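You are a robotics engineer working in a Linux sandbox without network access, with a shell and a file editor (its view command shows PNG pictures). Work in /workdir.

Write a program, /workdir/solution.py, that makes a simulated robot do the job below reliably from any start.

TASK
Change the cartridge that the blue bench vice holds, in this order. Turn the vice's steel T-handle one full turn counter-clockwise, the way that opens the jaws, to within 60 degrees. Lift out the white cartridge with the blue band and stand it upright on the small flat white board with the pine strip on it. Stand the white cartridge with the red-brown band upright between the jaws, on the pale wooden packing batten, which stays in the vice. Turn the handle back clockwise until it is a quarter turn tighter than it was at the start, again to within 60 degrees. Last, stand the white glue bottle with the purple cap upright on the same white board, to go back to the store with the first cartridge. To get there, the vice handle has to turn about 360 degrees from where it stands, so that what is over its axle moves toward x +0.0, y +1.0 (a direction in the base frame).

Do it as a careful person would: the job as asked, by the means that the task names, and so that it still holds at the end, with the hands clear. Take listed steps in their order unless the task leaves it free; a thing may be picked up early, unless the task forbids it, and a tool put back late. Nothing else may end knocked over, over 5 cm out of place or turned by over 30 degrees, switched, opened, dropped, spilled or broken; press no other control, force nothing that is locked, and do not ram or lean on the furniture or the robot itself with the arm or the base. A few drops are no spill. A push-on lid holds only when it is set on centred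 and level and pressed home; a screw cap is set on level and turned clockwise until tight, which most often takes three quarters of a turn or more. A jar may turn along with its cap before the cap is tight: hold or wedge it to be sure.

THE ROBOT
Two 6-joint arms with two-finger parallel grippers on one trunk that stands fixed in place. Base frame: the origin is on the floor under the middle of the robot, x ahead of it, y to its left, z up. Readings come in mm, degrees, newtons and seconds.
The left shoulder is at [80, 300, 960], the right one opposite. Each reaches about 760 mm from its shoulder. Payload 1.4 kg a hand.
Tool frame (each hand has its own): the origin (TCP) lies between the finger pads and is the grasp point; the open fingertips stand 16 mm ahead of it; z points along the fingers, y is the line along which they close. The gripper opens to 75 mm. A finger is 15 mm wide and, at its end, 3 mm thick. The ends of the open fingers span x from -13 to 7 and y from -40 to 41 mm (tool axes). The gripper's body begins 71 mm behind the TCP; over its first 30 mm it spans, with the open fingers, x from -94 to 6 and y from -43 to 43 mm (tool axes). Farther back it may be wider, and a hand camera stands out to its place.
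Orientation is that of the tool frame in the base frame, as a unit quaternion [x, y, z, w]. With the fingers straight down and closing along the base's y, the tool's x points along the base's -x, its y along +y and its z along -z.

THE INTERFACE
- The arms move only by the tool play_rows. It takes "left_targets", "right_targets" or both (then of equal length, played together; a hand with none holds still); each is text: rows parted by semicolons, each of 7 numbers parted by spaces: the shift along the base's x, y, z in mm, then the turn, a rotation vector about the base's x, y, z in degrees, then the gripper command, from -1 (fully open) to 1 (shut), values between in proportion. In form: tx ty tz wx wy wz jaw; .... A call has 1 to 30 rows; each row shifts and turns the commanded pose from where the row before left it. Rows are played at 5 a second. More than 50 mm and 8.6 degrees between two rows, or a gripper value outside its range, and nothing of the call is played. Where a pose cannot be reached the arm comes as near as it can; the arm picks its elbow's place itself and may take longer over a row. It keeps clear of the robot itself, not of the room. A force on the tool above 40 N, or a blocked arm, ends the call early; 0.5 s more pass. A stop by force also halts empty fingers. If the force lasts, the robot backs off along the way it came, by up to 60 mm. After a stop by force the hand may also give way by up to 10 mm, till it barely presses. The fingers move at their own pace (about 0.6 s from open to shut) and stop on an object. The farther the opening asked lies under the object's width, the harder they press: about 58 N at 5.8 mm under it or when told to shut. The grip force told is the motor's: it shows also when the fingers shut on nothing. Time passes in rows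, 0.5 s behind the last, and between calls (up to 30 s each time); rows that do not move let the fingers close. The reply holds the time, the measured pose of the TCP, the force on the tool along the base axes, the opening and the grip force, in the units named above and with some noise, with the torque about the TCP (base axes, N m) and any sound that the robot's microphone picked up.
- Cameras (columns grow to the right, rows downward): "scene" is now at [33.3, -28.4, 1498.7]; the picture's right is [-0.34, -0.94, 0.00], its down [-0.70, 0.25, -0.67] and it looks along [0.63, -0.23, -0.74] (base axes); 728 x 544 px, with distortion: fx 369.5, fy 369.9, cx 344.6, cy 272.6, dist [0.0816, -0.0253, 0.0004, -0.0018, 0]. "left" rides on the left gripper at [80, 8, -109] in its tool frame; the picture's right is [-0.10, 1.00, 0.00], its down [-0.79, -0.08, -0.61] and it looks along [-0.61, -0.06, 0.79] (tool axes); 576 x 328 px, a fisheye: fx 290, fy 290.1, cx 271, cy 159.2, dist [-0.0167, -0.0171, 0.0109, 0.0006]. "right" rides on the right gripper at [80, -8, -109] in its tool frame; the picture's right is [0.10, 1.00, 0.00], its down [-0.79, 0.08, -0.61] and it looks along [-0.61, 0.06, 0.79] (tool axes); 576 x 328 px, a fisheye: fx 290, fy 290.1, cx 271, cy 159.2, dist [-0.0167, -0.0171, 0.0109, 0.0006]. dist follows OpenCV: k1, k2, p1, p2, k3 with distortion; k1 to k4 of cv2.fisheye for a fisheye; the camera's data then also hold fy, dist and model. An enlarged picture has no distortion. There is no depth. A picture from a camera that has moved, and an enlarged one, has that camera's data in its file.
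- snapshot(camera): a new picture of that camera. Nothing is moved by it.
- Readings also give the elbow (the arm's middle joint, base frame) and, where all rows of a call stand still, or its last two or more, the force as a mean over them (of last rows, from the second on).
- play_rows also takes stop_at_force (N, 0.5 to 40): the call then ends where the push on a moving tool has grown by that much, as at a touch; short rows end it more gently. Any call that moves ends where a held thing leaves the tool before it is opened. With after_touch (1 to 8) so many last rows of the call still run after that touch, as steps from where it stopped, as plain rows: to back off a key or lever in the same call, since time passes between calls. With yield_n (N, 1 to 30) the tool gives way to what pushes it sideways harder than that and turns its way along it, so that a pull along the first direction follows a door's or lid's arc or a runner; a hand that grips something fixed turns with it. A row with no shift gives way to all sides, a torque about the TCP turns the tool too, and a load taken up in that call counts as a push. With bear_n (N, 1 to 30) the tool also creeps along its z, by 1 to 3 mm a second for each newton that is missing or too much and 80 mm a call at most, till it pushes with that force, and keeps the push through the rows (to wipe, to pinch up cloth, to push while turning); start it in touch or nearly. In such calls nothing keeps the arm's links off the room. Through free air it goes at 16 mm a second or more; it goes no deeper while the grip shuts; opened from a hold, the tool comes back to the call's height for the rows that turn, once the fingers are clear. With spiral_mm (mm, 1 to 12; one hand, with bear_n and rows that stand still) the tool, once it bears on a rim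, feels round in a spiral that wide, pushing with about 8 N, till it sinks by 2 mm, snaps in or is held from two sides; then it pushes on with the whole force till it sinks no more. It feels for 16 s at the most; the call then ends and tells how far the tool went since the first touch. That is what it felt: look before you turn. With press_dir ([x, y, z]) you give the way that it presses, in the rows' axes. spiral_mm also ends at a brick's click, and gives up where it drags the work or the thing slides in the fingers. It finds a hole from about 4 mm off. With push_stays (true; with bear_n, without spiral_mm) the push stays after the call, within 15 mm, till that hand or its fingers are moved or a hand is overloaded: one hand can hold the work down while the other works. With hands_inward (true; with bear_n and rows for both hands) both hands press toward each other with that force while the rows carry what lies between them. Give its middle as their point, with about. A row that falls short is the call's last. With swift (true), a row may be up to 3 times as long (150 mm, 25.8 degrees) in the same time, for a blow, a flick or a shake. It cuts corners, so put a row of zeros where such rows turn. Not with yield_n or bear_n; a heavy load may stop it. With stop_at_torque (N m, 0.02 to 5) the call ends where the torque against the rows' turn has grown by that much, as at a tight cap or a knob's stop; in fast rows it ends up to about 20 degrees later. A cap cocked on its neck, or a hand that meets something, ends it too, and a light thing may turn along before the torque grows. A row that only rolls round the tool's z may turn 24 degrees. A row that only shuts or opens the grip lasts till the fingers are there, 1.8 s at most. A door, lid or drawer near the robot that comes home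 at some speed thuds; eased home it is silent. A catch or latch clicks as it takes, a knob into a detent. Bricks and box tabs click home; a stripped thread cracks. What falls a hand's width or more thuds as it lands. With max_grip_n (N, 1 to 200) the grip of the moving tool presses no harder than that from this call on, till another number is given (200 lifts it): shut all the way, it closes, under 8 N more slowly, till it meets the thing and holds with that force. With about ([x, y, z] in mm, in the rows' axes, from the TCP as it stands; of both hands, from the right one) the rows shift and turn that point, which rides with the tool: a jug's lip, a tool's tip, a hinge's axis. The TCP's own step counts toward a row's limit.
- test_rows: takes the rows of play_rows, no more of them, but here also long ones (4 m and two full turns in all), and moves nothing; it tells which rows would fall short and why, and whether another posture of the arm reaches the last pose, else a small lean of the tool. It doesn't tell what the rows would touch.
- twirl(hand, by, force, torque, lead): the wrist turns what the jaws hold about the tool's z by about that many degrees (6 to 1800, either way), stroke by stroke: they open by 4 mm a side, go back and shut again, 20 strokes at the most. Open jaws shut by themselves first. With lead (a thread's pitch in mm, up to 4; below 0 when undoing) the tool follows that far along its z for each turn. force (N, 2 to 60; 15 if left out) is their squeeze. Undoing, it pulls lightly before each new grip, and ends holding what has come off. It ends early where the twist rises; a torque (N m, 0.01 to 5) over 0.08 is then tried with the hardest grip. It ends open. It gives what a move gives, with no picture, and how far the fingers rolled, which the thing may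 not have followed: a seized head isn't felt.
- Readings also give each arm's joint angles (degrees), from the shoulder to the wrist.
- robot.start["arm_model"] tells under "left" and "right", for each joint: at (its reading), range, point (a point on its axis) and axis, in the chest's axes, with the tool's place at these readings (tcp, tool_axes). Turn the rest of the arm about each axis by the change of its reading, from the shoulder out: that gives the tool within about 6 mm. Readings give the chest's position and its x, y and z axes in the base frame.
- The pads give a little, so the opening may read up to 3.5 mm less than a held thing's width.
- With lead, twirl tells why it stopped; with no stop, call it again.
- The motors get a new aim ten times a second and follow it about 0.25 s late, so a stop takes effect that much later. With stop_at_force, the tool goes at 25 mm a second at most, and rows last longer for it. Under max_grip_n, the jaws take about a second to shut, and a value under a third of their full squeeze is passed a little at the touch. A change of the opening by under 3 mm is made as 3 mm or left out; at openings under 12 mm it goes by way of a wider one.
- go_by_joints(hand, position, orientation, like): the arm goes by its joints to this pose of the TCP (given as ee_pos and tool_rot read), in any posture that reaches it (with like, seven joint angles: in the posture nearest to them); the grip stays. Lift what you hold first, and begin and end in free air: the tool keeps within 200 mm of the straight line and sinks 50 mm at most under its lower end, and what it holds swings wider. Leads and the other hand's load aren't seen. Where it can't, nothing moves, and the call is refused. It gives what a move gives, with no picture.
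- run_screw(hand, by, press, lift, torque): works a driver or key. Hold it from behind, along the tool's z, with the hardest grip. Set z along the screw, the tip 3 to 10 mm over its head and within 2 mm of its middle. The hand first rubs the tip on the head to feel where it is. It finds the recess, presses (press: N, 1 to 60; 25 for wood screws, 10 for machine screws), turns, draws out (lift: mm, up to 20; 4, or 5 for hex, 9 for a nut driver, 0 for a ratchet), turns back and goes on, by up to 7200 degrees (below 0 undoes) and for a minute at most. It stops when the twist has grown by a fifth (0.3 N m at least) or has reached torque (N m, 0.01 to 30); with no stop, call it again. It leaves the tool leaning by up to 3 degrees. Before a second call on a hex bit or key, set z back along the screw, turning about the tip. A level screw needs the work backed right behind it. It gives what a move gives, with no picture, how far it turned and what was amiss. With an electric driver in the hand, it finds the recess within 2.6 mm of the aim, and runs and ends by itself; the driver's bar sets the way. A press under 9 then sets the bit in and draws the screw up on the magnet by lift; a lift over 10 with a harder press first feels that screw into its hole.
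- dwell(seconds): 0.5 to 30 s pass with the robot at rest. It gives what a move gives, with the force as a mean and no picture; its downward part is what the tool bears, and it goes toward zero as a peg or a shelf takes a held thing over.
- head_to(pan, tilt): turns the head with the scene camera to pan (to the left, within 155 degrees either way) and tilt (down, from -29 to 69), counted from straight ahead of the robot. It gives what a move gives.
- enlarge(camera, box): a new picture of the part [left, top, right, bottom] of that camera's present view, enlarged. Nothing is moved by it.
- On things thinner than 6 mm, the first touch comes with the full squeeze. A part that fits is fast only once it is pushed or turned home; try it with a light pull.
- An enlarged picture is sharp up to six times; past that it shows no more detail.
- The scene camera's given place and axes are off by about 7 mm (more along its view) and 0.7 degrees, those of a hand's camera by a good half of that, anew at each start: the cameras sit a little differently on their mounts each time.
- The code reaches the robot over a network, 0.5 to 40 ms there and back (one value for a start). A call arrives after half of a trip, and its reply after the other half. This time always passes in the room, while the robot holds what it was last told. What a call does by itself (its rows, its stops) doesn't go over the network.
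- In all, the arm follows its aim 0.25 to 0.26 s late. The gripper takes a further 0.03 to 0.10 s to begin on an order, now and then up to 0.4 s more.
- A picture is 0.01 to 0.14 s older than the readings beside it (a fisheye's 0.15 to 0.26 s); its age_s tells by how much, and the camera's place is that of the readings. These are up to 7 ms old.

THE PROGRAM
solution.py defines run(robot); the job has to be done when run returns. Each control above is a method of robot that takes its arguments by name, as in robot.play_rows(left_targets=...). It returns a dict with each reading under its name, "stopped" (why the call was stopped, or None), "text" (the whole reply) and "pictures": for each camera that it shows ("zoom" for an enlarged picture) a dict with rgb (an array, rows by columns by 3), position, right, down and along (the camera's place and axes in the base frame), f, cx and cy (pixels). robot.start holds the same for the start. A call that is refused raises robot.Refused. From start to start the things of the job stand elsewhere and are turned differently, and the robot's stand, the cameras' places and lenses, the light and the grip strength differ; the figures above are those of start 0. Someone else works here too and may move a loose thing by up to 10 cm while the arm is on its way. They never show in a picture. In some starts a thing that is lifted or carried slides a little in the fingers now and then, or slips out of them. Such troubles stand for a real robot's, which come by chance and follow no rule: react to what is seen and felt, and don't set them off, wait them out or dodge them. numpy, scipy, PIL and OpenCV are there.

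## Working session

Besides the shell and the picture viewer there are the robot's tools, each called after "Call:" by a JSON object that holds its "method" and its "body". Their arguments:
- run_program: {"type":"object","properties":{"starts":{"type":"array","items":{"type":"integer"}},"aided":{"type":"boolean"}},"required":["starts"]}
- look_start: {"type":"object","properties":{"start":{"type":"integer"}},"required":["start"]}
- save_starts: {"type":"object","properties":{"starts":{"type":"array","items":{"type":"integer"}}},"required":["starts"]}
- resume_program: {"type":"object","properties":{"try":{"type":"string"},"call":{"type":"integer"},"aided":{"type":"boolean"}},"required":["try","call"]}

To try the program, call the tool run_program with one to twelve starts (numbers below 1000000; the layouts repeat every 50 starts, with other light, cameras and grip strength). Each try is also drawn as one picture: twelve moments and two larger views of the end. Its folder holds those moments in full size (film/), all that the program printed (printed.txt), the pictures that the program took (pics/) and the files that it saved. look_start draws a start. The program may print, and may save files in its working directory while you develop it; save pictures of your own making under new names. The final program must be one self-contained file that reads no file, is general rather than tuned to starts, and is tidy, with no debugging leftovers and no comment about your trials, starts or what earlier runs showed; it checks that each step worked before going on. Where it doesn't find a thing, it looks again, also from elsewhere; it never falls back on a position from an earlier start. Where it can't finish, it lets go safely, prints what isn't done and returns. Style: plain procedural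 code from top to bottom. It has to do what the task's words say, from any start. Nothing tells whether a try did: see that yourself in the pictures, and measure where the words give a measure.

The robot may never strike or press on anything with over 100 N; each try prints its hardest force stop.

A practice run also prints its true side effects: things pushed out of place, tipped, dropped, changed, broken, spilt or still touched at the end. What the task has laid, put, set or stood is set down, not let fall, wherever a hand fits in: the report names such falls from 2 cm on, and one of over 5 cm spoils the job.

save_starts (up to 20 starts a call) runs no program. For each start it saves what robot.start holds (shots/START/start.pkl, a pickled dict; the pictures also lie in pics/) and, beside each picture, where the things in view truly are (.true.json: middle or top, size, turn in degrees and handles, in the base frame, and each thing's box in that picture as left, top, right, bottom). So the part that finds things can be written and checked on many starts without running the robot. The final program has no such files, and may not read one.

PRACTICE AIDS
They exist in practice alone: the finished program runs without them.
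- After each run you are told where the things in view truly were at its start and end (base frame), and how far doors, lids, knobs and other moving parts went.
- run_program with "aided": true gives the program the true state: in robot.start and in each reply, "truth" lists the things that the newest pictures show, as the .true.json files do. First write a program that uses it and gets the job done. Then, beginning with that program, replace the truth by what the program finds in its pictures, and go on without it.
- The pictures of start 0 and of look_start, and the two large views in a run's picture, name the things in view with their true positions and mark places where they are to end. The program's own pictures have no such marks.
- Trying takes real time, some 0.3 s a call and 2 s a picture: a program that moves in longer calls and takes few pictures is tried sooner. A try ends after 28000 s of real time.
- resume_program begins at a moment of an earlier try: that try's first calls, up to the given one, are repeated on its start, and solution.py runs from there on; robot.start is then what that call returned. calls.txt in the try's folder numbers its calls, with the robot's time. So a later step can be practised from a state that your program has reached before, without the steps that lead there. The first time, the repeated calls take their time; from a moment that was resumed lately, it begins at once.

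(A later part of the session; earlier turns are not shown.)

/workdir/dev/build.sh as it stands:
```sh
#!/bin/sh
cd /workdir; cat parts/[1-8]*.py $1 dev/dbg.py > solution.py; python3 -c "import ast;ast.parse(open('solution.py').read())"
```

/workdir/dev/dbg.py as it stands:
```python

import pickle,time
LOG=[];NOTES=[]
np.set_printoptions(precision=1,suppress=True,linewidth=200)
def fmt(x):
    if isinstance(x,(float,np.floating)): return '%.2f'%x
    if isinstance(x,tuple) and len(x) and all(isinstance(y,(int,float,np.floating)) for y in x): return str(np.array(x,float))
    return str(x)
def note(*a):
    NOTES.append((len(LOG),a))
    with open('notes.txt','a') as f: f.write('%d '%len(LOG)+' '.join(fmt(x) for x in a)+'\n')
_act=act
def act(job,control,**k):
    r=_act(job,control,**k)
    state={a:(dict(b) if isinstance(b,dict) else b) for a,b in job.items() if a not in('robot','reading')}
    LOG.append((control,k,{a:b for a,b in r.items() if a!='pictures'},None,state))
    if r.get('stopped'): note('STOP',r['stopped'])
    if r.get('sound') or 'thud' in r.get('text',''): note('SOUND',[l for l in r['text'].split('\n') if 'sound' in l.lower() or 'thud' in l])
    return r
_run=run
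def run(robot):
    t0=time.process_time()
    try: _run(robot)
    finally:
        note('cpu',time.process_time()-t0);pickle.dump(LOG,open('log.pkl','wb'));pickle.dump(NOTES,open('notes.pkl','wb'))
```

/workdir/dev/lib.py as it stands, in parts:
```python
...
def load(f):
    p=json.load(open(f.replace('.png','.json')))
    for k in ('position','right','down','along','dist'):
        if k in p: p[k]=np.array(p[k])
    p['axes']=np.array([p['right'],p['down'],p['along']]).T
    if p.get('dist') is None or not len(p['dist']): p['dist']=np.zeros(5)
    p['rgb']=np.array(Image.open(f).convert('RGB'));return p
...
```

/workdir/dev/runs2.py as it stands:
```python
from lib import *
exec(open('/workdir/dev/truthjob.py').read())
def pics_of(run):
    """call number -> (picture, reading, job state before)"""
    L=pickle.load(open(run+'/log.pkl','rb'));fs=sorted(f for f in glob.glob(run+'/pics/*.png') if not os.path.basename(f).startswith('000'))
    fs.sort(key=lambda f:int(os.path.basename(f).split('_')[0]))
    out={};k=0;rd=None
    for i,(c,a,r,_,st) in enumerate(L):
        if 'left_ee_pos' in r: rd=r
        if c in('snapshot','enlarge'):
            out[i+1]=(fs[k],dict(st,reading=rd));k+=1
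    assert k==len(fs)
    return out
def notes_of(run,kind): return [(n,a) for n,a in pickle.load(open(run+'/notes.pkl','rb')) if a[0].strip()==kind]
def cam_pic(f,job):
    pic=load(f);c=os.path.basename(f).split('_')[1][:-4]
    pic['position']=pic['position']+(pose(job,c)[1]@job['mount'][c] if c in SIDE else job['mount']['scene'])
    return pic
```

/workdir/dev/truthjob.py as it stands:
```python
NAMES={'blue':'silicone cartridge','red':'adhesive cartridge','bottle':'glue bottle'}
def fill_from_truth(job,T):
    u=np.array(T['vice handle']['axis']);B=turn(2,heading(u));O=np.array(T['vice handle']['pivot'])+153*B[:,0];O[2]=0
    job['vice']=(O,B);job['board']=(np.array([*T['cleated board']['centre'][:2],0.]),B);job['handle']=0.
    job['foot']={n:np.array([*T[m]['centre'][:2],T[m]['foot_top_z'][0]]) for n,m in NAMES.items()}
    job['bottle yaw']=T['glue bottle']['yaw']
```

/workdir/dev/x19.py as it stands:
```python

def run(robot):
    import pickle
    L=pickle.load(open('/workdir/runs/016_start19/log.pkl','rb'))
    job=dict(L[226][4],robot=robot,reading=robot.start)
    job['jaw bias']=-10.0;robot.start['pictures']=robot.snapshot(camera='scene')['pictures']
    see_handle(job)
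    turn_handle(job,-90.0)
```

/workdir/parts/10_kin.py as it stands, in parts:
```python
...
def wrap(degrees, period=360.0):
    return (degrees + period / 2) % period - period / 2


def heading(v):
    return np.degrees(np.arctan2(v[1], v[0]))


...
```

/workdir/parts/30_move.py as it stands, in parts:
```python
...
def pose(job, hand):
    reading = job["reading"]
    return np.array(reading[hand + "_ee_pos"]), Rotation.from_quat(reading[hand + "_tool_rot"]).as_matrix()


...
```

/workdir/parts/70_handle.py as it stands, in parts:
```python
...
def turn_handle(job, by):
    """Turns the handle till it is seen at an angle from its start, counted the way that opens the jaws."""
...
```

Call:
{"method": "run_program", "body": {"starts": [0,1,13,14,24,25,27,28,29,65,69,73]}}

```text
start 0: the program ran to its end; ended at 455 s after 284 calls; force stops 1, the hardest at 40 N; side effects: none; picture: runs/024_start0/film.png
truly, at the start (base frame, mm): vice handle middle [301.0, -460.0, 777.0], turned to 720.0 degrees (shut 0.0, open 4900.0); silicone cartridge middle [462.0, -440.0, 940.0], turned 0.0 degrees; cleated board middle [670.0, -303.0, 868.0], turned 90.0 degrees; adhesive cartridge middle [598.0, -47.0, 977.0], turned 90.0 degrees; pale batten middle [461.0, -460.0, 808.0], turned 0.0 degrees; glue bottle middle [531.0, -74.0, 947.0], turned 90.0 degrees; vice jaw middle [422.0, -460.0, 813.0], slid to 6.0 (shut -2.0, open 55.0); pine cleat middle [670.0, -303.0, 886.0], turned 90.0 degrees; worktop end piece middle [720.0, -553.0, 914.0], turned 0.0 degrees
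truly, at the end (base frame, mm): vice handle middle [302.0, -460.0, 777.0], turned to 806.3 degrees (shut 0.0, open 4900.0); silicone cartridge middle [608.0, -354.0, 994.0], turned 15.0 degrees; cleated board middle [670.0, -303.0, 868.0], turned 90.0 degrees; adhesive cartridge middle [462.0, -441.0, 940.0], turned 30.0 degrees; pale batten middle [462.0, -460.0, 808.0], turned 0.0 degrees; glue bottle middle [603.0, -201.0, 965.0], turned 20.0 degrees
truly, parts that move: vice handle turns from 0 (shut) to 4900 (open) degrees: 720 at the start, 350.5 to 806.3 on the way, 806.3 at the end; vice jaw slides from -2 (shut) to 55 (open) mm: 6 at the start, 1.9 to 7 on the way, 7 at the end; left cleat screw slides from -1 (shut) to 27 (open) mm: 26 at the start, 26 to 26 on the way, 26 at the end; back right carcass screw slides from -1 (shut) to 23 (open) mm: 0 at the start, 0 to 0 on the way, 0 at the end; front right carcass screw slides from -1 (shut) to 23 (open) mm: 0 at the start, 0 to 0 on the way, 0 at the end

start 1: the program ran to its end; ended at 448 s after 276 calls; force stops 0; side effects: none; picture: runs/024_start1/film.png
truly, at the start (base frame, mm): vice handle middle [251.0, -460.0, 777.0], turned to 720.0 degrees (shut 0.0, open 4900.0); silicone cartridge middle [412.0, -440.0, 940.0], turned 0.0 degrees; cleated board middle [620.0, -326.0, 868.0], turned 90.0 degrees; adhesive cartridge middle [509.0, -6.0, 977.0], turned 132.0 degrees; pale batten middle [411.0, -460.0, 808.0], turned 0.0 degrees; glue bottle middle [482.0, -119.0, 947.0], turned -88.0 degrees; vice jaw middle [372.0, -460.0, 813.0], slid to 6.0 (shut -2.0, open 55.0); pine cleat middle [620.0, -326.0, 886.0], turned 90.0 degrees; worktop end piece middle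 [670.0, -576.0, 914.0], turned 0.0 degrees
truly, at the end (base frame, mm): vice handle middle [252.0, -460.0, 777.0], turned to 804.8 degrees (shut 0.0, open 4900.0); silicone cartridge middle [553.0, -378.0, 994.0], turned 14.0 degrees; cleated board middle [620.0, -326.0, 868.0], turned 90.0 degrees; adhesive cartridge middle [412.0, -458.0, 940.0], turned 120.0 degrees; pale batten middle [412.0, -460.0, 808.0], turned 0.0 degrees; glue bottle middle [545.0, -208.0, 965.0], turned -160.0 degrees
truly, parts that move: vice handle turns from 0 (shut) to 4900 (open) degrees: 720 at the start, 346.8 to 804.8 on the way, 804.8 at the end; vice jaw slides from -2 (shut) to 55 (open) mm: 6 at the start, 1.9 to 6.9 on the way, 6.9 at the end; back right carcass screw slides from -1 (shut) to 23 (open) mm: 0 at the start, 0 to 0 on the way, 0 at the end; front right carcass screw slides from -1 (shut) to 23 (open) mm: 0 at the start, 0 to 0 on the way, 0 at the end; right cleat screw slides from -1 (shut) to 27 (open) mm: 26 at the start, 26 to 26 on the way, 26 at the end; left cleat screw slides from -1 (shut) to 27 (open) mm: 26 at the start, 26 to 26 on the way, 26 at the end

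start 13: the program ran to its end; ended at 469 s after 274 calls; force stops 0; side effects: none; picture: runs/024_start13/film.png
truly, at the start (base frame, mm): vice handle middle [574.0, -148.0, 777.0], turned to 720.0 degrees (shut 0.0, open 4900.0); silicone cartridge middle [672.0, -20.0, 940.0], turned 45.0 degrees; cleated board middle [733.0, 215.0, 868.0], turned 135.0 degrees; adhesive cartridge middle [479.0, 327.0, 977.0], turned 36.0 degrees; pale batten middle [687.0, -35.0, 808.0], turned 45.0 degrees; glue bottle middle [561.0, 407.0, 947.0], turned -145.0 degrees; vice jaw middle [659.0, -62.0, 813.0], slid to 6.0 (shut -2.0, open 55.0); pine cleat middle [733.0, 215.0, 886.0], turned 135.0 degrees
truly, at the end (base frame, mm): vice handle middle [574.0, -147.0, 777.0], turned to 803.6 degrees (shut 0.0, open 4900.0); silicone cartridge middle [686.0, 175.0, 994.0], turned 75.0 degrees; cleated board middle [733.0, 215.0, 868.0], turned 135.0 degrees; adhesive cartridge middle [681.0, -28.0, 940.0], turned -15.0 degrees; pale batten middle [687.0, -34.0, 808.0], turned 45.0 degrees; glue bottle middle [604.0, 239.0, 964.0], turned 149.0 degrees
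truly, parts that move: vice handle turns from 0 (shut) to 4900 (open) degrees: 720 at the start, 368.4 to 803.6 on the way, 803.6 at the end; vice jaw slides from -2 (shut) to 55 (open) mm: 6 at the start, 2.1 to 6.9 on the way, 6.9 at the end; front right carcass screw slides from -1 (shut) to 23 (open) mm: 0 at the start, 0 to 0 on the way, 0 at the end; right cleat screw slides from -1 (shut) to 27 (open) mm: 26 at the start, 26 to 26 on the way, 26 at the end; back right carcass screw slides from -1 (shut) to 23 (open) mm: 0 at the start, 0 to 0 on the way, 0 at the end; left cleat screw slides from -1 (shut) to 27 (open) mm: 26 at the start, 26 to 26 on the way, 26 at the end

start 14: the program ran to its end; ended at 480 s after 306 calls; force stops 0; side effects: none; picture: runs/024_start14/film.png
truly, at the start (base frame, mm): vice handle middle [201.0, -510.0, 777.0], turned to 720.0 degrees (shut 0.0, open 4900.0); silicone cartridge middle [362.0, -490.0, 940.0], turned 0.0 degrees; cleated board middle [570.0, -405.0, 868.0], turned 90.0 degrees; adhesive cartridge middle [487.0, -120.0, 977.0], turned -96.0 degrees; pale batten middle [361.0, -510.0, 808.0], turned 0.0 degrees; glue bottle middle [471.0, -196.0, 947.0], turned 145.0 degrees; vice jaw middle [322.0, -510.0, 813.0], slid to 6.0 (shut -2.0, open 55.0); worktop end piece middle [620.0, -655.0, 914.0], turned 0.0 degrees
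truly, at the end (base frame, mm): vice handle middle [202.0, -510.0, 777.0], turned to 805.3 degrees (shut 0.0, open 4900.0); silicone cartridge middle [503.0, -455.0, 994.0], turned 14.0 degrees; cleated board middle [570.0, -405.0, 868.0], turned 90.0 degrees; adhesive cartridge middle [362.0, -505.0, 940.0], turned -180.0 degrees; pale batten middle [362.0, -510.0, 808.0], turned 0.0 degrees; glue bottle middle [499.0, -304.0, 965.0], turned 168.0 degrees
truly, parts that move: vice handle turns from 0 (shut) to 4900 (open) degrees: 720 at the start, 358.3 to 805.3 on the way, 805.3 at the end; vice jaw slides from -2 (shut) to 55 (open) mm: 6 at the start, 2 to 6.9 on the way, 6.9 at the end; right cleat screw slides from -1 (shut) to 27 (open) mm: 26 at the start, 26 to 26 on the way, 26 at the end; left cleat screw slides from -1 (shut) to 27 (open) mm: 26 at the start, 26 to 26 on the way, 26 at the end; back right carcass screw slides from -1 (shut) to 23 (open) mm: 0 at the start, 0 to 0 on the way, 0 at the end; front right carcass screw slides from -1 (shut) to 23 (open) mm: 0 at the start, 0 to 0 on the way, 0 at the end

start 24: the program ran to its end; ended at 483 s after 295 calls; force stops 0; side effects: none; picture: runs/024_start24/film.png
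truly, at the start (base frame, mm): vice handle middle [201.0, -510.0, 777.0], turned to 720.0 degrees (shut 0.0, open 4900.0); silicone cartridge middle [362.0, -490.0, 940.0], turned 0.0 degrees; cleated board middle [570.0, -386.0, 868.0], turned 90.0 degrees; adhesive cartridge middle [478.0, -58.0, 977.0], turned -5.0 degrees; pale batten middle [361.0, -510.0, 808.0], turned 0.0 degrees; glue bottle middle [467.0, -150.0, 947.0], turned -177.0 degrees; vice jaw middle [322.0, -510.0, 813.0], slid to 6.0 (shut -2.0, open 55.0); worktop end piece middle [620.0, -636.0, 914.0], turned 0.0 degrees; pine cleat middle [570.0, -386.0, 886.0], turned 90.0 degrees
truly, at the end (base frame, mm): vice handle middle [202.0, -510.0, 777.0], turned to 805.5 degrees (shut 0.0, open 4900.0); silicone cartridge middle [505.0, -437.0, 994.0], turned 16.0 degrees; cleated board middle [570.0, -386.0, 868.0], turned 90.0 degrees; adhesive cartridge middle [362.0, -494.0, 940.0], turned -30.0 degrees; pale batten middle [362.0, -510.0, 808.0], turned 0.0 degrees; glue bottle middle [504.0, -282.0, 964.0], turned -177.0 degrees
truly, parts that move: vice handle turns from 0 (shut) to 4900 (open) degrees: 720 at the start, 353.2 to 805.5 on the way, 805.5 at the end; vice jaw slides from -2 (shut) to 55 (open) mm: 6 at the start, 1.9 to 6.9 on the way, 6.9 at the end; right cleat screw slides from -1 (shut) to 27 (open) mm: 26 at the start, 26 to 26 on the way, 26 at the end; left cleat screw slides from -1 (shut) to 27 (open) mm: 26 at the start, 26 to 26 on the way, 26 at the end; back right carcass screw slides from -1 (shut) to 23 (open) mm: 0 at the start, 0 to 0 on the way, 0 at the end; front right carcass screw slides from -1 (shut) to 23 (open) mm: 0 at the start, 0 to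 0 on the way, 0 at the end

start 25: the program ran to its end; ended at 479 s after 287 calls; force stops 0; side effects: none; picture: runs/024_start25/film.png
truly, at the start (base frame, mm): vice handle middle [538.0, -183.0, 777.0], turned to 720.0 degrees (shut 0.0, open 4900.0); silicone cartridge middle [637.0, -55.0, 940.0], turned 45.0 degrees; cleated board middle [700.0, 177.0, 868.0], turned 135.0 degrees; adhesive cartridge middle [402.0, 279.0, 977.0], turned 107.0 degrees; pale batten middle [652.0, -70.0, 808.0], turned 45.0 degrees; glue bottle middle [515.0, 159.0, 947.0], turned -53.0 degrees; vice jaw middle [623.0, -98.0, 813.0], slid to 6.0 (shut -2.0, open 55.0); pine cleat middle [700.0, 177.0, 886.0], turned 135.0 degrees; front right carcass screw middle [756.0, 444.0, 1023.0], slid to 0.0 (shut -1.0, open 23.0)
truly, at the end (base frame, mm): vice handle middle [539.0, -182.0, 777.0], turned to 801.8 degrees (shut 0.0, open 4900.0); silicone cartridge middle [706.0, 89.0, 994.0], turned 97.0 degrees; cleated board middle [700.0, 177.0, 868.0], turned 135.0 degrees; adhesive cartridge middle [641.0, -58.0, 940.0], turned 75.0 degrees; pale batten middle [652.0, -70.0, 808.0], turned 45.0 degrees; glue bottle middle [610.0, 164.0, 964.0], turned -31.0 degrees
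truly, parts that move: vice handle turns from 0 (shut) to 4900 (open) degrees: 720 at the start, 360.7 to 801.8 on the way, 801.8 at the end; vice jaw slides from -2 (shut) to 55 (open) mm: 6 at the start, 2 to 6.9 on the way, 6.9 at the end; front right carcass screw slides from -1 (shut) to 23 (open) mm: 0 at the start, 0 to 0 on the way, 0 at the end; right cleat screw slides from -1 (shut) to 27 (open) mm: 26 at the start, 26 to 26 on the way, 26 at the end; left cleat screw slides from -1 (shut) to 27 (open) mm: 26 at the start, 26 to 26 on the way, 26 at the end; back right carcass screw slides from -1 (shut) to 23 (open) mm: 0 at the start, 0 to 0 on the way, 0 at the end

start 27: the program ran to its end; ended at 431 s after 263 calls; force stops 0; side effects: none; picture: runs/024_start27/film.png
truly, at the start (base frame, mm): vice handle middle [351.0, -210.0, 777.0], turned to 720.0 degrees (shut 0.0, open 4900.0); silicone cartridge middle [512.0, -190.0, 940.0], turned 0.0 degrees; cleated board middle [720.0, -27.0, 868.0], turned 90.0 degrees; adhesive cartridge middle [607.0, 264.0, 977.0], turned 173.0 degrees; pale batten middle [511.0, -210.0, 808.0], turned 0.0 degrees; glue bottle middle [689.0, 246.0, 947.0], turned -14.0 degrees; vice jaw middle [472.0, -210.0, 813.0], slid to 6.0 (shut -2.0, open 55.0); worktop end piece middle [770.0, -277.0, 914.0], turned 0.0 degrees; pine cleat middle [720.0, -27.0, 886.0], turned 90.0 degrees
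truly, at the end (base frame, mm): vice handle middle [352.0, -210.0, 777.0], turned to 806.8 degrees (shut 0.0, open 4900.0); silicone cartridge middle [652.0, -81.0, 994.0], turned 6.0 degrees; cleated board middle [720.0, -27.0, 868.0], turned 90.0 degrees; adhesive cartridge middle [512.0, -197.0, 940.0], turned 150.0 degrees; pale batten middle [512.0, -210.0, 808.0], turned 0.0 degrees; glue bottle middle [658.0, 74.0, 964.0], turned -28.0 degrees
truly, parts that move: vice handle turns from 0 (shut) to 4900 (open) degrees: 720 at the start, 359.6 to 806.8 on the way, 806.8 at the end; vice jaw slides from -2 (shut) to 55 (open) mm: 6 at the start, 2 to 7 on the way, 7 at the end; right cleat screw slides from -1 (shut) to 27 (open) mm: 26 at the start, 26 to 26 on the way, 26 at the end; back right carcass screw slides from -1 (shut) to 23 (open) mm: 0 at the start, 0 to 0 on the way, 0 at the end; front right carcass screw slides from -1 (shut) to 23 (open) mm: 0 at the start, 0 to 0 on the way, 0 at the end; left cleat screw slides from -1 (shut) to 27 (open) mm: 26 at the start, 26 to 26 on the way, 26 at the end

start 28: the program ran to its end; ended at 434 s after 265 calls; force stops 0; side effects: none; picture: runs/024_start28/film.png
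truly, at the start (base frame, mm): vice handle middle [251.0, -510.0, 777.0], turned to 720.0 degrees (shut 0.0, open 4900.0); silicone cartridge middle [412.0, -490.0, 940.0], turned 0.0 degrees; cleated board middle [620.0, -327.0, 868.0], turned 90.0 degrees; adhesive cartridge middle [543.0, -51.0, 977.0], turned 75.0 degrees; pale batten middle [411.0, -510.0, 808.0], turned 0.0 degrees; glue bottle middle [573.0, -123.0, 947.0], turned 11.0 degrees; vice jaw middle [372.0, -510.0, 813.0], slid to 6.0 (shut -2.0, open 55.0)
truly, at the end (base frame, mm): vice handle middle [252.0, -510.0, 777.0], turned to 806.3 degrees (shut 0.0, open 4900.0); silicone cartridge middle [555.0, -378.0, 994.0], turned 20.0 degrees; cleated board middle [620.0, -327.0, 868.0], turned 90.0 degrees; adhesive cartridge middle [412.0, -496.0, 940.0], turned 90.0 degrees; pale batten middle [412.0, -510.0, 808.0], turned 0.0 degrees; glue bottle middle [544.0, -218.0, 964.0], turned 14.0 degrees
truly, parts that move: vice handle turns from 0 (shut) to 4900 (open) degrees: 720 at the start, 349.3 to 806.3 on the way, 806.3 at the end; vice jaw slides from -2 (shut) to 55 (open) mm: 6 at the start, 1.9 to 7 on the way, 7 at the end; left cleat screw slides from -1 (shut) to 27 (open) mm: 26 at the start, 26 to 26 on the way, 26 at the end; back right carcass screw slides from -1 (shut) to 23 (open) mm: 0 at the start, 0 to 0 on the way, 0 at the end; front right carcass screw slides from -1 (shut) to 23 (open) mm: 0 at the start, 0 to 0 on the way, 0 at the end; right cleat screw slides from -1 (shut) to 27 (open) mm: 26 at the start, 26 to 26 on the way, 26 at the end

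start 29: the program ran to its end; ended at 422 s after 266 calls; force stops 0; side effects: none; picture: runs/024_start29/film.png
truly, at the start (base frame, mm): vice handle middle [251.0, -510.0, 777.0], turned to 720.0 degrees (shut 0.0, open 4900.0); silicone cartridge middle [412.0, -490.0, 940.0], turned 0.0 degrees; cleated board middle [579.0, -450.0, 868.0], turned 90.0 degrees; adhesive cartridge middle [504.0, -30.0, 977.0], turned 60.0 degrees; pale batten middle [411.0, -510.0, 808.0], turned 0.0 degrees; glue bottle middle [487.0, -226.0, 947.0], turned -83.0 degrees; vice jaw middle [372.0, -510.0, 813.0], slid to 6.0 (shut -2.0, open 55.0); pine cleat middle [579.0, -450.0, 886.0], turned 90.0 degrees
truly, at the end (base frame, mm): vice handle middle [252.0, -510.0, 777.0], turned to 807.8 degrees (shut 0.0, open 4900.0); silicone cartridge middle [516.0, -546.0, 994.0], turned -3.0 degrees; cleated board middle [579.0, -450.0, 868.0], turned 90.0 degrees; adhesive cartridge middle [412.0, -497.0, 940.0], turned 30.0 degrees; pale batten middle [412.0, -510.0, 808.0], turned 0.0 degrees; glue bottle middle [502.0, -350.0, 964.0], turned -7.0 degrees
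truly, parts that move: vice handle turns from 0 (shut) to 4900 (open) degrees: 720 at the start, 347.4 to 807.8 on the way, 807.8 at the end; vice jaw slides from -2 (shut) to 55 (open) mm: 6 at the start, 1.9 to 7 on the way, 7 at the end; right cleat screw slides from -1 (shut) to 27 (open) mm: 26 at the start, 26 to 26 on the way, 26 at the end; left cleat screw slides from -1 (shut) to 27 (open) mm: 26 at the start, 26 to 26 on the way, 26 at the end; back right carcass screw slides from -1 (shut) to 23 (open) mm: 0 at the start, 0 to 0 on the way, 0 at the end; front right carcass screw slides from -1 (shut) to 23 (open) mm: 0 at the start, 0 to 0 on the way, 0 at the end

start 65: the program ran to its end; ended at 546 s after 325 calls; force stops 0; side effects: none; picture: runs/024_start65/film.png
truly, at the start (base frame, mm): vice handle middle [574.0, -218.0, 777.0], turned to 720.0 degrees (shut 0.0, open 4900.0); silicone cartridge middle [672.0, -91.0, 940.0], turned 45.0 degrees; cleated board middle [764.0, 57.0, 868.0], turned 135.0 degrees; adhesive cartridge middle [464.0, 256.0, 977.0], turned 124.0 degrees; pale batten middle [687.0, -105.0, 808.0], turned 45.0 degrees; glue bottle middle [592.0, 244.0, 947.0], turned 46.0 degrees; vice jaw middle [659.0, -133.0, 813.0], slid to 6.0 (shut -2.0, open 55.0); front right carcass screw middle [791.0, 409.0, 1023.0], slid to 0.0 (shut -1.0, open 23.0)
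truly, at the end (base frame, mm): vice handle middle [574.0, -218.0, 777.0], turned to 804.4 degrees (shut 0.0, open 4900.0); silicone cartridge middle [708.0, 30.0, 994.0], turned 49.0 degrees; cleated board middle [764.0, 57.0, 868.0], turned 135.0 degrees; adhesive cartridge middle [679.0, -97.0, 940.0], turned 105.0 degrees; pale batten middle [687.0, -105.0, 808.0], turned 45.0 degrees; glue bottle middle [620.0, 84.0, 965.0], turned -20.0 degrees
truly, parts that move: vice handle turns from 0 (shut) to 4900 (open) degrees: 720 at the start, 361.3 to 804.4 on the way, 804.4 at the end; vice jaw slides from -2 (shut) to 55 (open) mm: 6 at the start, 2 to 6.9 on the way, 6.9 at the end; front right carcass screw slides from -1 (shut) to 23 (open) mm: 0 at the start, 0 to 0 on the way, 0 at the end; right cleat screw slides from -1 (shut) to 27 (open) mm: 26 at the start, 26 to 26 on the way, 26 at the end; left cleat screw slides from -1 (shut) to 27 (open) mm: 26 at the start, 26 to 26 on the way, 26 at the end; back right carcass screw slides from -1 (shut) to 23 (open) mm: 0 at the start, 0 to 0 on the way, 0 at the end

start 69: the program ran to its end; ended at 493 s after 287 calls; force stops 0; side effects: none; picture: runs/024_start69/film.png
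truly, at the start (base frame, mm): vice handle middle [574.0, -148.0, 777.0], turned to 720.0 degrees (shut 0.0, open 4900.0); silicone cartridge middle [672.0, -20.0, 940.0], turned 45.0 degrees; cleated board middle [765.0, 129.0, 868.0], turned 135.0 degrees; adhesive cartridge middle [491.0, 334.0, 977.0], turned -126.0 degrees; pale batten middle [687.0, -35.0, 808.0], turned 45.0 degrees; glue bottle middle [533.0, 201.0, 947.0], turned 124.0 degrees; vice jaw middle [659.0, -62.0, 813.0], slid to 6.0 (shut -2.0, open 55.0)
truly, at the end (base frame, mm): vice handle middle [574.0, -147.0, 777.0], turned to 803.7 degrees (shut 0.0, open 4900.0); silicone cartridge middle [717.0, 87.0, 994.0], turned 77.0 degrees; cleated board middle [765.0, 129.0, 868.0], turned 135.0 degrees; adhesive cartridge middle [678.0, -25.0, 940.0], turned -165.0 degrees; pale batten middle [687.0, -34.0, 808.0], turned 45.0 degrees; glue bottle middle [641.0, 153.0, 964.0], turned 146.0 degrees
truly, parts that move: vice handle turns from 0 (shut) to 4900 (open) degrees: 720 at the start, 361.8 to 803.7 on the way, 803.7 at the end; vice jaw slides from -2 (shut) to 55 (open) mm: 6 at the start, 2 to 6.9 on the way, 6.9 at the end; right cleat screw slides from -1 (shut) to 27 (open) mm: 26 at the start, 26 to 26 on the way, 26 at the end; left cleat screw slides from -1 (shut) to 27 (open) mm: 26 at the start, 26 to 26 on the way, 26 at the end; back right carcass screw slides from -1 (shut) to 23 (open) mm: 0 at the start, 0 to 0 on the way, 0 at the end; front right carcass screw slides from -1 (shut) to 23 (open) mm: 0 at the start, 0 to 0 on the way, 0 at the end

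start 73: the program ran to its end; ended at 525 s after 314 calls; force stops 0; side effects: none; picture: runs/024_start73/film.png
truly, at the start (base frame, mm): vice handle middle [574.0, -218.0, 777.0], turned to 720.0 degrees (shut 0.0, open 4900.0); silicone cartridge middle [672.0, -91.0, 940.0], turned 45.0 degrees; cleated board middle [761.0, 54.0, 868.0], turned 135.0 degrees; adhesive cartridge middle [452.0, 243.0, 977.0], turned -63.0 degrees; pale batten middle [687.0, -105.0, 808.0], turned 45.0 degrees; glue bottle middle [517.0, 183.0, 947.0], turned 19.0 degrees; vice jaw middle [659.0, -133.0, 813.0], slid to 6.0 (shut -2.0, open 55.0); front right carcass screw middle [791.0, 409.0, 1023.0], slid to 0.0 (shut -1.0, open 23.0); pine cleat middle [761.0, 54.0, 886.0], turned 135.0 degrees; back right carcass screw middle [918.0, 282.0, 1023.0], slid to 0.0 (shut -1.0, open 23.0)
truly, at the end (base frame, mm): vice handle middle [574.0, -218.0, 777.0], turned to 804.5 degrees (shut 0.0, open 4900.0); silicone cartridge middle [703.0, 31.0, 994.0], turned 34.0 degrees; cleated board middle [761.0, 54.0, 868.0], turned 135.0 degrees; adhesive cartridge middle [672.0, -90.0, 940.0], turned -45.0 degrees; pale batten middle [687.0, -105.0, 808.0], turned 45.0 degrees; glue bottle middle [622.0, 96.0, 964.0], turned 5.0 degrees
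truly, parts that move: vice handle turns from 0 (shut) to 4900 (open) degrees: 720 at the start, 369.8 to 804.5 on the way, 804.5 at the end; vice jaw slides from -2 (shut) to 55 (open) mm: 6 at the start, 2.1 to 6.9 on the way, 6.9 at the end; front right carcass screw slides from -1 (shut) to 23 (open) mm: 0 at the start, 0 to 0 on the way, 0 at the end; back right carcass screw slides from -1 (shut) to 23 (open) mm: 0 at the start, 0 to 0 on the way, 0 at the end; right cleat screw slides from -1 (shut) to 27 (open) mm: 26 at the start, 26 to 26 on the way, 26 at the end; left cleat screw slides from -1 (shut) to 27 (open) mm: 26 at the start, 26 to 26 on the way, 26 at the end
```

```bash
cd /workdir; for d in runs/024_start*; do echo "== $d $(cat $d/printed.txt)"; grep -E "STOP|SOUND|stands off|again|jaw |cpu" $d/notes.txt | cut -c1-110 | sed 's/  */ /g' | tr '\n' ';'; echo; grep -E " hand | held " $d/notes.txt | awk '{q=($NF=="True"||$NF=="False")?$(NF-1):$NF; if (q<0.44) print}' | cut -c1-140; done
```

```text
== runs/024_start0 
26 jaw 0.00 0.00 0.60;75 jaw 371.56 355.23 0.58;108 stands off [-2.6 -0.3 -1.1];151 stands off [-2.7 -0.1 -3.9];204 STOP stopped in row 5 (right hand): the force on the tool passed its limit at 40 N (the readings are from ;209 jaw 49.04 40.62 0.58;229 jaw -88.63 -115.65 0.58;266 stands off [-3. -0.5 -5.6];272 stands off [-1.6 -0.5 -0.1];284 cpu 62.61;
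== runs/024_start1 
26 jaw 0.00 0.00 0.58;74 jaw 368.44 383.85 0.59;105 stands off [-4.9 1.6 -2.9];156 stands off [-4. 2.4 -4. ];161 stands off [-2.1 -0.2 0.2];225 jaw -85.60 -106.80 0.59;258 stands off [-5.4 -0.4 -4.1];264 stands off [-3.6 -1. -0.3];276 cpu 66.71;
250 held right bottle [ 2.3 13.  -3.7] [ -9.4  -6.7 -12.9  -0.8   1.9] 0.26
== runs/024_start13 
26 jaw 0.00 0.00 0.60;77 jaw 355.59 392.36 0.61;114 stands off [-2.1 1. -4.1];161 stands off [ 0.3 -1. 0.4];228 jaw -89.53 -40.21 0.61;263 stands off [-3.6 0.4 -4.3];274 cpu 67.63;
151 held left red [-10.5  -8.   13.1] [-7.6 -9.8  8.8 -0.5  5.4] 0.39
243 hand left bottle [ -4.9 -10.2  12.7  -0.4  -0.5   0.3   5.5] 0.39 True
== runs/024_start14 
26 jaw 0.00 0.00 0.63;97 jaw 363.23 364.00 0.63;130 stands off [-4.3 2.6 -2.5];175 stands off [ 1.3 -0.1 3.6];256 jaw -86.98 -97.34 0.61;289 stands off [-7.5 0.3 -6.7];295 stands off [-1.9 0.1 0.1];306 cpu 68.91;
41 hand right vice [ 5.3 16.3 15.6  3.7 -0.7  3.7 -3.1] 0.40 False
68 hand right vice [ 5.9 15.9 16.   4.4 -0.6  4.2 -0.7] 0.43 False
80 hand right vice [ 4.7 19.6 12.4  3.3 -0.1  4.3 -0.3] 0.43 False
205 hand right vice [ 2.8 18.6 15.8  4.4 -1.   3.2 -2.3] 0.42 False
272 hand right bottle [ 7.1 -9.3 -4.2 -7.5  4.6  1.5  0.9] 0.43 True
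== runs/024_start24 
26 jaw 0.00 0.00 0.62;59 jaw 111.95 73.95 0.62;93 jaw 364.78 361.82 0.61;129 stands off [-3.8 1.3 -2.4];171 stands off [-0.8 1.5 -2.1];248 jaw -87.12 -111.01 0.63;279 stands off [-4.7 -0.6 -7.4];284 stands off [ 0.1 -0.5 2.6];295 cpu 74.61;
261 hand right bottle [ 3.7  7.5  4.6 -0.6  0.7  0.6 -1.5] 0.41 True
264 hand right bottle [11.   8.6  5.5  1.4 -1.5  1.7  2.2] 0.37 True
== runs/024_start25 
26 jaw 0.00 0.00 0.61;78 jaw 362.96 336.51 0.60;115 stands off [ 0.3 0.4 -1.4];164 stands off [-4. -1.1 -5.6];172 stands off [-1.9 1. -0.2];237 jaw -87.08 -52.03 0.61;271 stands off [ -9.4 1.8 -14.3];276 stands off [-2. 0.5 -0.2];287 cpu 58.69;
107 held left blue [5.9 5.6 2.7] [5.9 5.6 2.7 0.  0. ] 0.00
== runs/024_start27 
26 jaw 0.00 0.00 0.51;73 jaw 361.86 368.47 0.51;107 stands off [-2.9 -0.7 -1.3];154 stands off [ 1.9 -1.2 4.2];218 jaw -89.03 -94.86 0.51;252 stands off [ 2.4 -0.7 4.6];263 cpu 50.62;
233 hand left bottle [16.2 -2.1 -6.6 -0.7 -0.1  1.   1.7] 0.43 True
== runs/024_start28 
26 jaw 0.00 0.00 0.58;74 jaw 368.32 364.56 0.57;104 stands off [-2. 0.9 -0.9];152 stands off [-3.1 -0.4 0.1];216 jaw -86.75 -79.12 0.59;238 again 45.50 46.50;254 stands off [-2.8 -0.1 -1.1];265 cpu 65.98;
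233 hand right bottle [ 8.1 -0.3 -0.1 -1.1  1.6  0.7  3.2] 0.34 True
== runs/024_start29 
26 jaw 0.00 0.00 0.60;75 jaw 368.57 388.48 0.60;106 stands off [-0.4 1.6 -0. ];154 stands off [-3.6 -0.1 -0.1];220 jaw -89.48 -75.24 0.59;255 stands off [-2.6 -1.2 -0.4];266 cpu 67.79;
99 held right blue [-24.5 -11.6   4.9] [-23.7 -13.6   7.5   3.2  -1.7] 0.35
238 hand right bottle [-10.  -20.9   8.6  -1.1   1.1  -1.5  -1.2] 0.35 True
248 held right bottle [-10.  -20.9   8.6] [-31.7 -30.9   6.7  -3.4  -2.1] 0.38
== runs/024_start65 
26 jaw 0.00 0.00 0.60;75 jaw 361.78 372.97 0.62;112 stands off [-2.6 -1. -3.8];137 STOP stopped in row 14 (left hand): the arm was blocked; the commanded pose is now the measured one;158 stands off [-3.3 1.5 -7.1];163 stands off [ 1.5 -0.3 -0.7];213 stands off [-1.9 -2. -2.9];278 jaw -88.90 -56.92 0.60;298 again 47.20 47.20;314 stands off [ 1.6 -0.5 5.7];325 cpu 68.43;
291 hand left bottle [-4.2 -2.5  9.8 -2.  -0.1 -0.7 -0.6] 0.42 True
293 hand left bottle [-6.1 -0.8 10.9 -2.1  0.4 -0.5  0.1] 0.31 True
== runs/024_start69 
26 jaw 0.00 0.00 0.62;77 jaw 364.60 366.07 0.61;115 stands off [-2.9 1.7 -4.5];160 stands off [-1.6 -0.5 0.1];216 STOP stopped in row 5 (right hand): the arm was blocked (hand on something outside); the commanded pose is;221 jaw 42.03 40.97 0.61;241 jaw -89.31 -59.17 0.62;276 stands off [-0.2 0.2 -0.9];287 cpu 67.55;
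== runs/024_start73 
26 jaw 0.00 0.00 0.57;78 jaw 357.20 378.61 0.57;100 STOP stopped in row 14 (right hand): the arm was blocked; the commanded pose is now the measured one;118 stands off [4.2 3.6 7.6];126 stands off [0.5 2.9 2.4];199 stands off [-4.7 3. -1.4];266 jaw -90.52 -56.22 0.54;302 stands off [-0. -0.4 3. ];314 cpu 60.98;
107 held right blue [-6.  -2.4 21.7] [12.4  6.5 14.8 -4.1  4.7] 0.42
279 hand left bottle [11.4 -3.1 -3.8  0.2  1.2  0.3  0.1] 0.42 True
282 hand left bottle [25.7  2.7  1.5 -0.6 -0.7  0.2 -0.1] 0.40 True
293 held left bottle [25.7  2.7  1.5] [25.7  2.7  1.5  0.   0. ] 0.00
```

View /workdir/runs/024_start29/film.png

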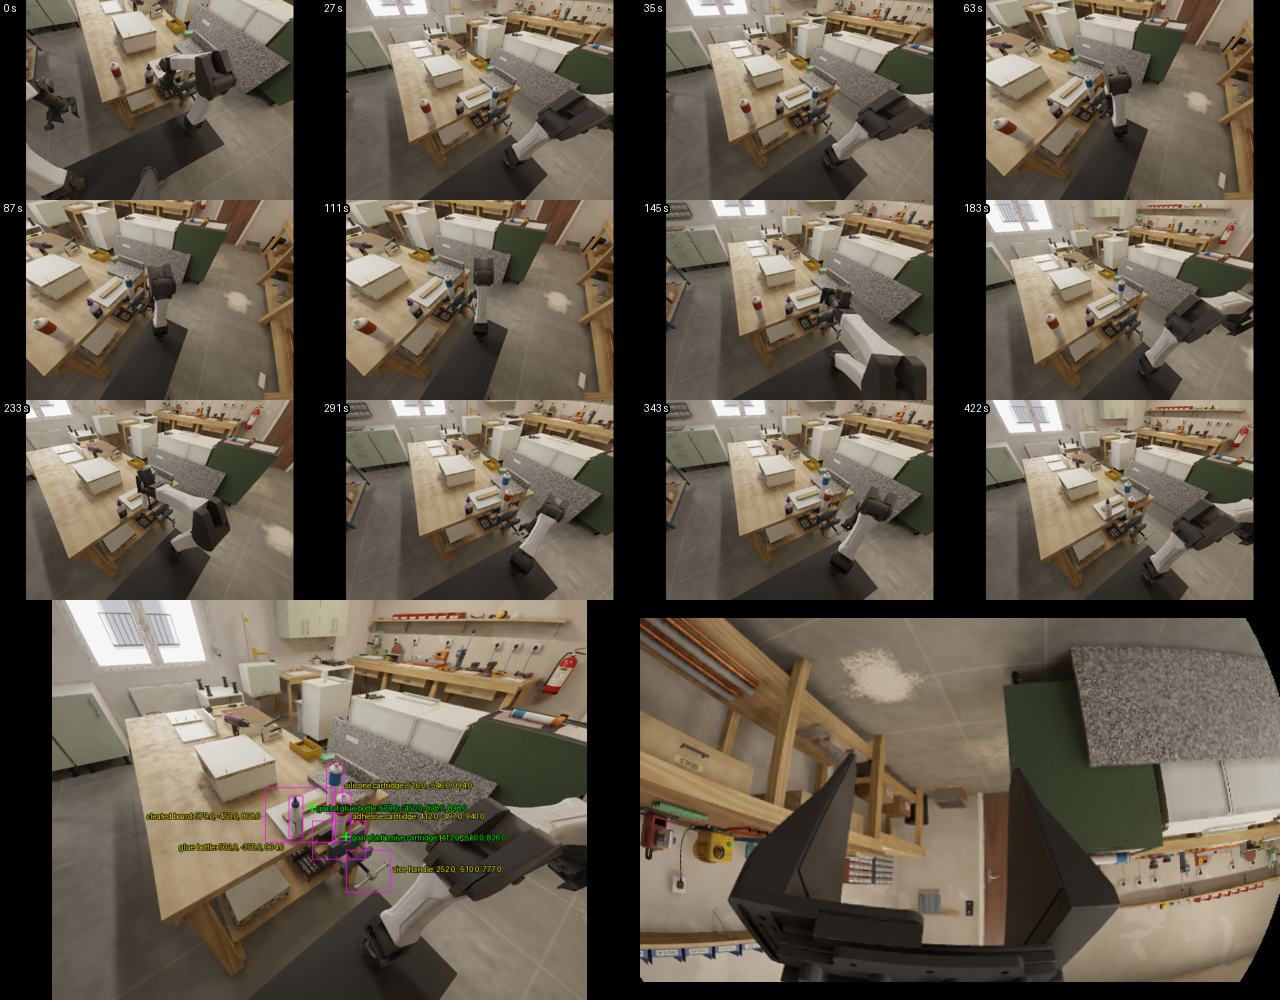

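```bash
cd /workdir/dev && cat > w3.py <<'E'
from runs2 import *
rows=[]
for run in sorted(glob.glob('/workdir/runs/01[3-6]_*')+glob.glob('/workdir/runs/024_*')):
    try: N=pickle.load(open(run+'/notes.pkl','rb'));L=pickle.load(open(run+'/log.pkl','rb'))
    except Exception: continue
    car=[(n,a) for n,a in N if a[0].strip()=='carry' and a[1]=='red']
    if not car: continue
    n0=car[-1][0];st=[n for n,a in N if a[0].strip()=='stands off' and n>n0]
    hand=[a for n,a in N if a[0]=='hand' and a[2]=='red'][-1];h=hand[1];ez=hand[3][5]
    w=[a[1] for n,a in N if a[0].strip()=='gripped' and n<=n0][-1]
    n1=min(n for n,a in N if a[0]=='stroke' and n>n0) if any(a[0]=='stroke' and n>n0 for n,a in N) else None
    if n1 is None: continue
    ns=max(n for n in st if n<n1);job=dict(L[ns-1][4],reading=L[ns-1][2])
    yaw=heading(pose(job,h)[1][:,1])-heading(job['vice'][1][:,0])
    cr=[(L[min(n,len(L)-1)][4]['handle'],a[4]) for n,a in N if a[0].strip()=='crank' and n>n1]
    late=max([f for an,f in cr if -95<an<60] or [0]);early=np.median([f for an,f in cr if an>150])
    n2=max(n for n,a in N if a[0].strip()=='crank')
    stops=[(round(L[n-1][4]['handle']),a[1].split(':')[1][5:16]) for n,a in N if a[0]=='STOP' and n1<n<=n2]
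    rows.append((abs(wrap(yaw-ez,30)),os.path.basename(run),wrap(yaw,30),ez,w,early,late,stops))
for r in sorted(rows): print('%4.1f %-12s read %5.1f ez %4.1f w %.1f f %.1f late %.1f'%r[:7],r[7])
E
python3 w3.py
```

```text
 0.2 024_start29  read  -0.9 ez -1.1 w 45.5 f 7.2 late 15.3 []
 1.1 016_start2   read   3.6 ez  2.5 w 45.4 f 8.1 late 10.8 []
 1.5 013_start2   read   3.8 ez  2.3 w 45.2 f 8.1 late 10.9 []
 1.5 024_start28  read   0.0 ez -1.5 w 45.5 f 8.7 late 13.3 []
 2.1 014_start2   read   4.0 ez  1.9 w 45.2 f 8.1 late 11.5 []
 2.8 016_start26  read   3.7 ez  0.9 w 45.4 f 8.7 late 16.9 []
 3.9 024_start14  read  -4.0 ez -0.1 w 46.2 f 7.6 late 16.3 []
 4.3 016_start20  read  -5.2 ez -1.0 w 45.7 f 6.8 late 18.9 []
 5.2 014_start15  read   3.9 ez -1.2 w 45.2 f 8.2 late 22.4 []
 5.3 016_start15  read   3.8 ez -1.5 w 45.2 f 7.3 late 24.0 [(44, 'arm was blo')]
 5.3 024_start0   read   8.5 ez  3.2 w 45.1 f 7.7 late 24.0 [(48, 'force on th')]
 5.5 024_start24  read  -4.7 ez  0.8 w 46.0 f 7.3 late 16.4 []
 5.7 014_start9   read  -6.6 ez -0.9 w 46.2 f 7.9 late 18.1 []
 6.4 014_start8   read   5.6 ez -0.8 w 45.3 f 8.5 late 16.5 []
 6.8 024_start1   read   6.3 ez -0.5 w 45.5 f 7.5 late 12.6 []
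 6.8 024_start69  read  -5.7 ez  1.1 w 45.5 f 8.3 late 24.0 [(40, 'arm was blo')]
 7.3 016_start22  read  -7.6 ez -0.3 w 45.4 f 7.4 late 13.7 []
 7.7 024_start25  read   7.2 ez -0.5 w 44.7 f 7.5 late 11.0 []
 9.0 024_start65  read  10.2 ez  1.3 w 44.8 f 7.8 late 10.9 []
10.3 016_start23  read  12.0 ez  1.7 w 44.9 f 7.5 late 9.7 []
10.3 014_start12  read  11.2 ez  0.9 w 45.1 f 7.7 late 23.8 []
10.9 014_start11  read  -8.6 ez  2.2 w 45.4 f 7.8 late 11.4 []
11.2 014_start10  read -11.5 ez -0.4 w 45.5 f 8.1 late 15.8 []
11.3 013_start4   read  12.1 ez  0.9 w 45.9 f 8.2 late 12.0 []
11.4 016_start18  read  11.6 ez  0.2 w 44.8 f 8.3 late 13.6 []
11.6 024_start13  read   9.9 ez -1.7 w 44.9 f 7.8 late 11.0 []
11.6 016_start17  read  12.4 ez  0.8 w 44.8 f 9.3 late 24.0 []
11.9 013_start5   read  11.0 ez -0.9 w 45.5 f 7.1 late 16.1 [(62, 'force on th')]
12.1 024_start73  read  12.8 ez  0.7 w 44.5 f 8.0 late 14.9 []
12.6 013_start6   read  12.1 ez -0.5 w 45.5 f 9.2 late 12.3 []
13.1 013_start3   read  12.7 ez -0.3 w 45.2 f 7.7 late 10.8 []
13.2 024_start27  read  13.5 ez  0.2 w 45.7 f 8.7 late 16.2 []
13.5 016_start21  read -12.6 ez  0.9 w 44.9 f 8.2 late 20.0 []
13.5 014_start16  read -13.0 ez  0.5 w 44.4 f 6.7 late 22.5 [(36, 'arm was blo')]
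14.1 013_start7   read  12.9 ez -1.2 w 45.2 f 8.1 late 20.3 []
14.7 016_start19  read -13.5 ez  1.2 w 45.2 f 6.8 late 10.6 [(59, 'force on th')]
```

```bash
cd /workdir && for r in 024_start0 024_start69 016_start15 014_start16 013_start5 016_start17 024_start29 016_start2; do echo "== $r"; awk '/stroke/{buf=""} {buf=buf"\n"$0} /stroke/{ if ($NF<110 && $NF>60 && $1>150) on=1} on{print} /handle/{if(on&&$1>150)exit}' runs/$r/notes.txt | grep -E "crank|STOP|stroke" | cut -c1-70 | sed 's/  */ /g; s/crank //; s/ r .*//' | head -14 | tr '\n' ';'; echo; done
```

```text
== 024_start0
192 stroke right 0 89.61 -90.39 89.61;200 81 85.20 f 10.60;201 73 74.60 f 11.80;202 51 55.70 f 14.00;203 32 47.90 f 18.70;204 STOP stopped in row 5 (right hand): the force on the tool passed i;204 24 49.00 f 24.00;
== 024_start69
203 stroke right -24 98.65 -91.35 98.65;209 92 98.30 f 9.60;210 86 91.00 f 11.10;211 79 81.00 f 11.60;212 57 59.80 f 12.20;213 36 48.00 f 14.50;214 24 44.10 f 18.20;215 20 40.50 f 22.00;216 STOP stopped in row 5 (right hand): the arm was blocked (hand on s;216 16 42.00 f 24.00;
== 016_start15
243 stroke right -24 95.29 -89.71 95.29;251 90 97.20 f 8.90;252 85 89.00 f 10.20;253 65 67.30 f 10.70;254 43 52.30 f 12.40;255 28 47.80 f 16.00;256 24 44.30 f 19.70;257 STOP stopped in row 5 (right hand): the arm was blocked (hand on s;257 20 45.40 f 24.00;
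== 014_start16
201 stroke right -24 94.65 -90.35 94.65;209 88 98.60 f 9.10;210 87 92.60 f 11.00;211 81 83.80 f 11.90;212 60 61.80 f 12.30;213 38 47.60 f 14.20;214 24 42.40 f 17.70;215 18 36.40 f 21.00;216 STOP stopped in row 5 (right hand): the arm was blocked (hand on s;216 12 20.40 f 22.50;
== 013_start5
200 stroke right 0 92.29 -87.71 92.29;207 83 86.30 f 10.40;208 62 62.00 f 10.10;209 STOP stopped in row 4 (right hand): the force on the tool passed i;209 38 53.50 f 16.10;
== 016_start17
197 stroke right 0 91.93 -88.07 91.93;204 78 80.00 f 10.30;205 56 58.00 f 11.20;206 34 46.40 f 15.00;207 22 41.10 f 19.90;208 17 35.80 f 24.00;209 12 23.30 f 24.00;210 -1 -14.80 f 20.20;211 -39 -43.80 f 18.10;212 -68 -71.60 f 15.00;213 -88 -87.80 f 15.30;
== 024_start29

== 016_start2
254 stroke right -24 102.63 -92.37 102.63;261 96 103.40 f 10.00;262 91 95.60 f 11.50;263 84 86.10 f 12.30;264 62 60.20 f 11.90;265 36 21.20 f 9.30;266 -3 -4.10 f 9.00;267 -28 -26.00 f 9.60;268 -50 -48.60 f 10.10;269 -73 -72.40 f 10.10;270 -92 -89.40 f 10.80;
```

```bash
cd /workdir && cat > dev/xjam.tpl <<'E'

def run(robot):
    import pickle
    L=pickle.load(open('/workdir/runs/RUN/log.pkl','rb'))
    job=dict(L[CALL][4],robot=robot,reading=robot.start)
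    robot.start['pictures']=robot.snapshot(camera='scene')['pictures']
    global note
    old=note
    def show(tag):
        T=robot.snapshot(camera='scene')['truth'];T=T if isinstance(T,dict) else {t['name']:t for t in T}
        c=T.get('adhesive cartridge');print(tag,c and {k:v for k,v in c.items() if k not in('box','name','size')})
    def note(*a):
        old(*a)
        if a[0].strip() in('crank','stroke'): show([fmt(x) for x in a[:5]])
    show('first')
    turn_handle(job,-90.0)
E
grep -n "stroke" runs/024_start69/notes.txt runs/024_start13/notes.txt runs/024_start0/notes.txt; sed 's/RUN/024_start69/; s/CALL/203/' dev/xjam.tpl > dev/x19.py; sh dev/build.sh dev/x19.py
```

```text
runs/024_start69/notes.txt:9:26 stroke right -24 -0.75 94.25 -0.75
runs/024_start69/notes.txt:18:42 stroke right -24 -84.87 95.13 95.13
runs/024_start69/notes.txt:30:60 stroke right -24 -84.12 0.88 275.88
runs/024_start69/notes.txt:97:172 stroke right -24 -2.22 -82.22 357.78
runs/024_start69/notes.txt:104:185 stroke right -24 97.87 -82.13 277.87
runs/024_start69/notes.txt:116:203 stroke right -24 98.65 -91.35 98.65
runs/024_start69/notes.txt:130:221 stroke right -24 43.33 -91.67 43.33
runs/024_start13/notes.txt:9:26 stroke right -24 -1.39 98.61 -1.39
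runs/024_start13/notes.txt:18:41 stroke right -32 -81.90 93.10 98.10
runs/024_start13/notes.txt:30:60 stroke right -24 -86.48 -1.48 273.52
runs/024_start13/notes.txt:96:173 stroke right -32 -10.19 -85.19 349.81
runs/024_start13/notes.txt:103:188 stroke right -32 94.39 -80.61 274.39
runs/024_start13/notes.txt:115:206 stroke right -24 98.59 -91.41 98.59
runs/024_start0/notes.txt:9:26 stroke right 0 0.21 90.21 0.21
runs/024_start0/notes.txt:17:41 stroke right 0 -89.95 90.05 90.05
runs/024_start0/notes.txt:29:58 stroke right 0 -89.21 0.79 270.79
runs/024_start0/notes.txt:96:162 stroke right 0 9.79 -90.21 369.79
runs/024_start0/notes.txt:104:175 stroke right 0 89.99 -90.01 269.99
runs/024_start0/notes.txt:115:192 stroke right 0 89.61 -90.39 89.61
runs/024_start0/notes.txt:126:209 stroke right 0 48.07 -91.93 48.07
```

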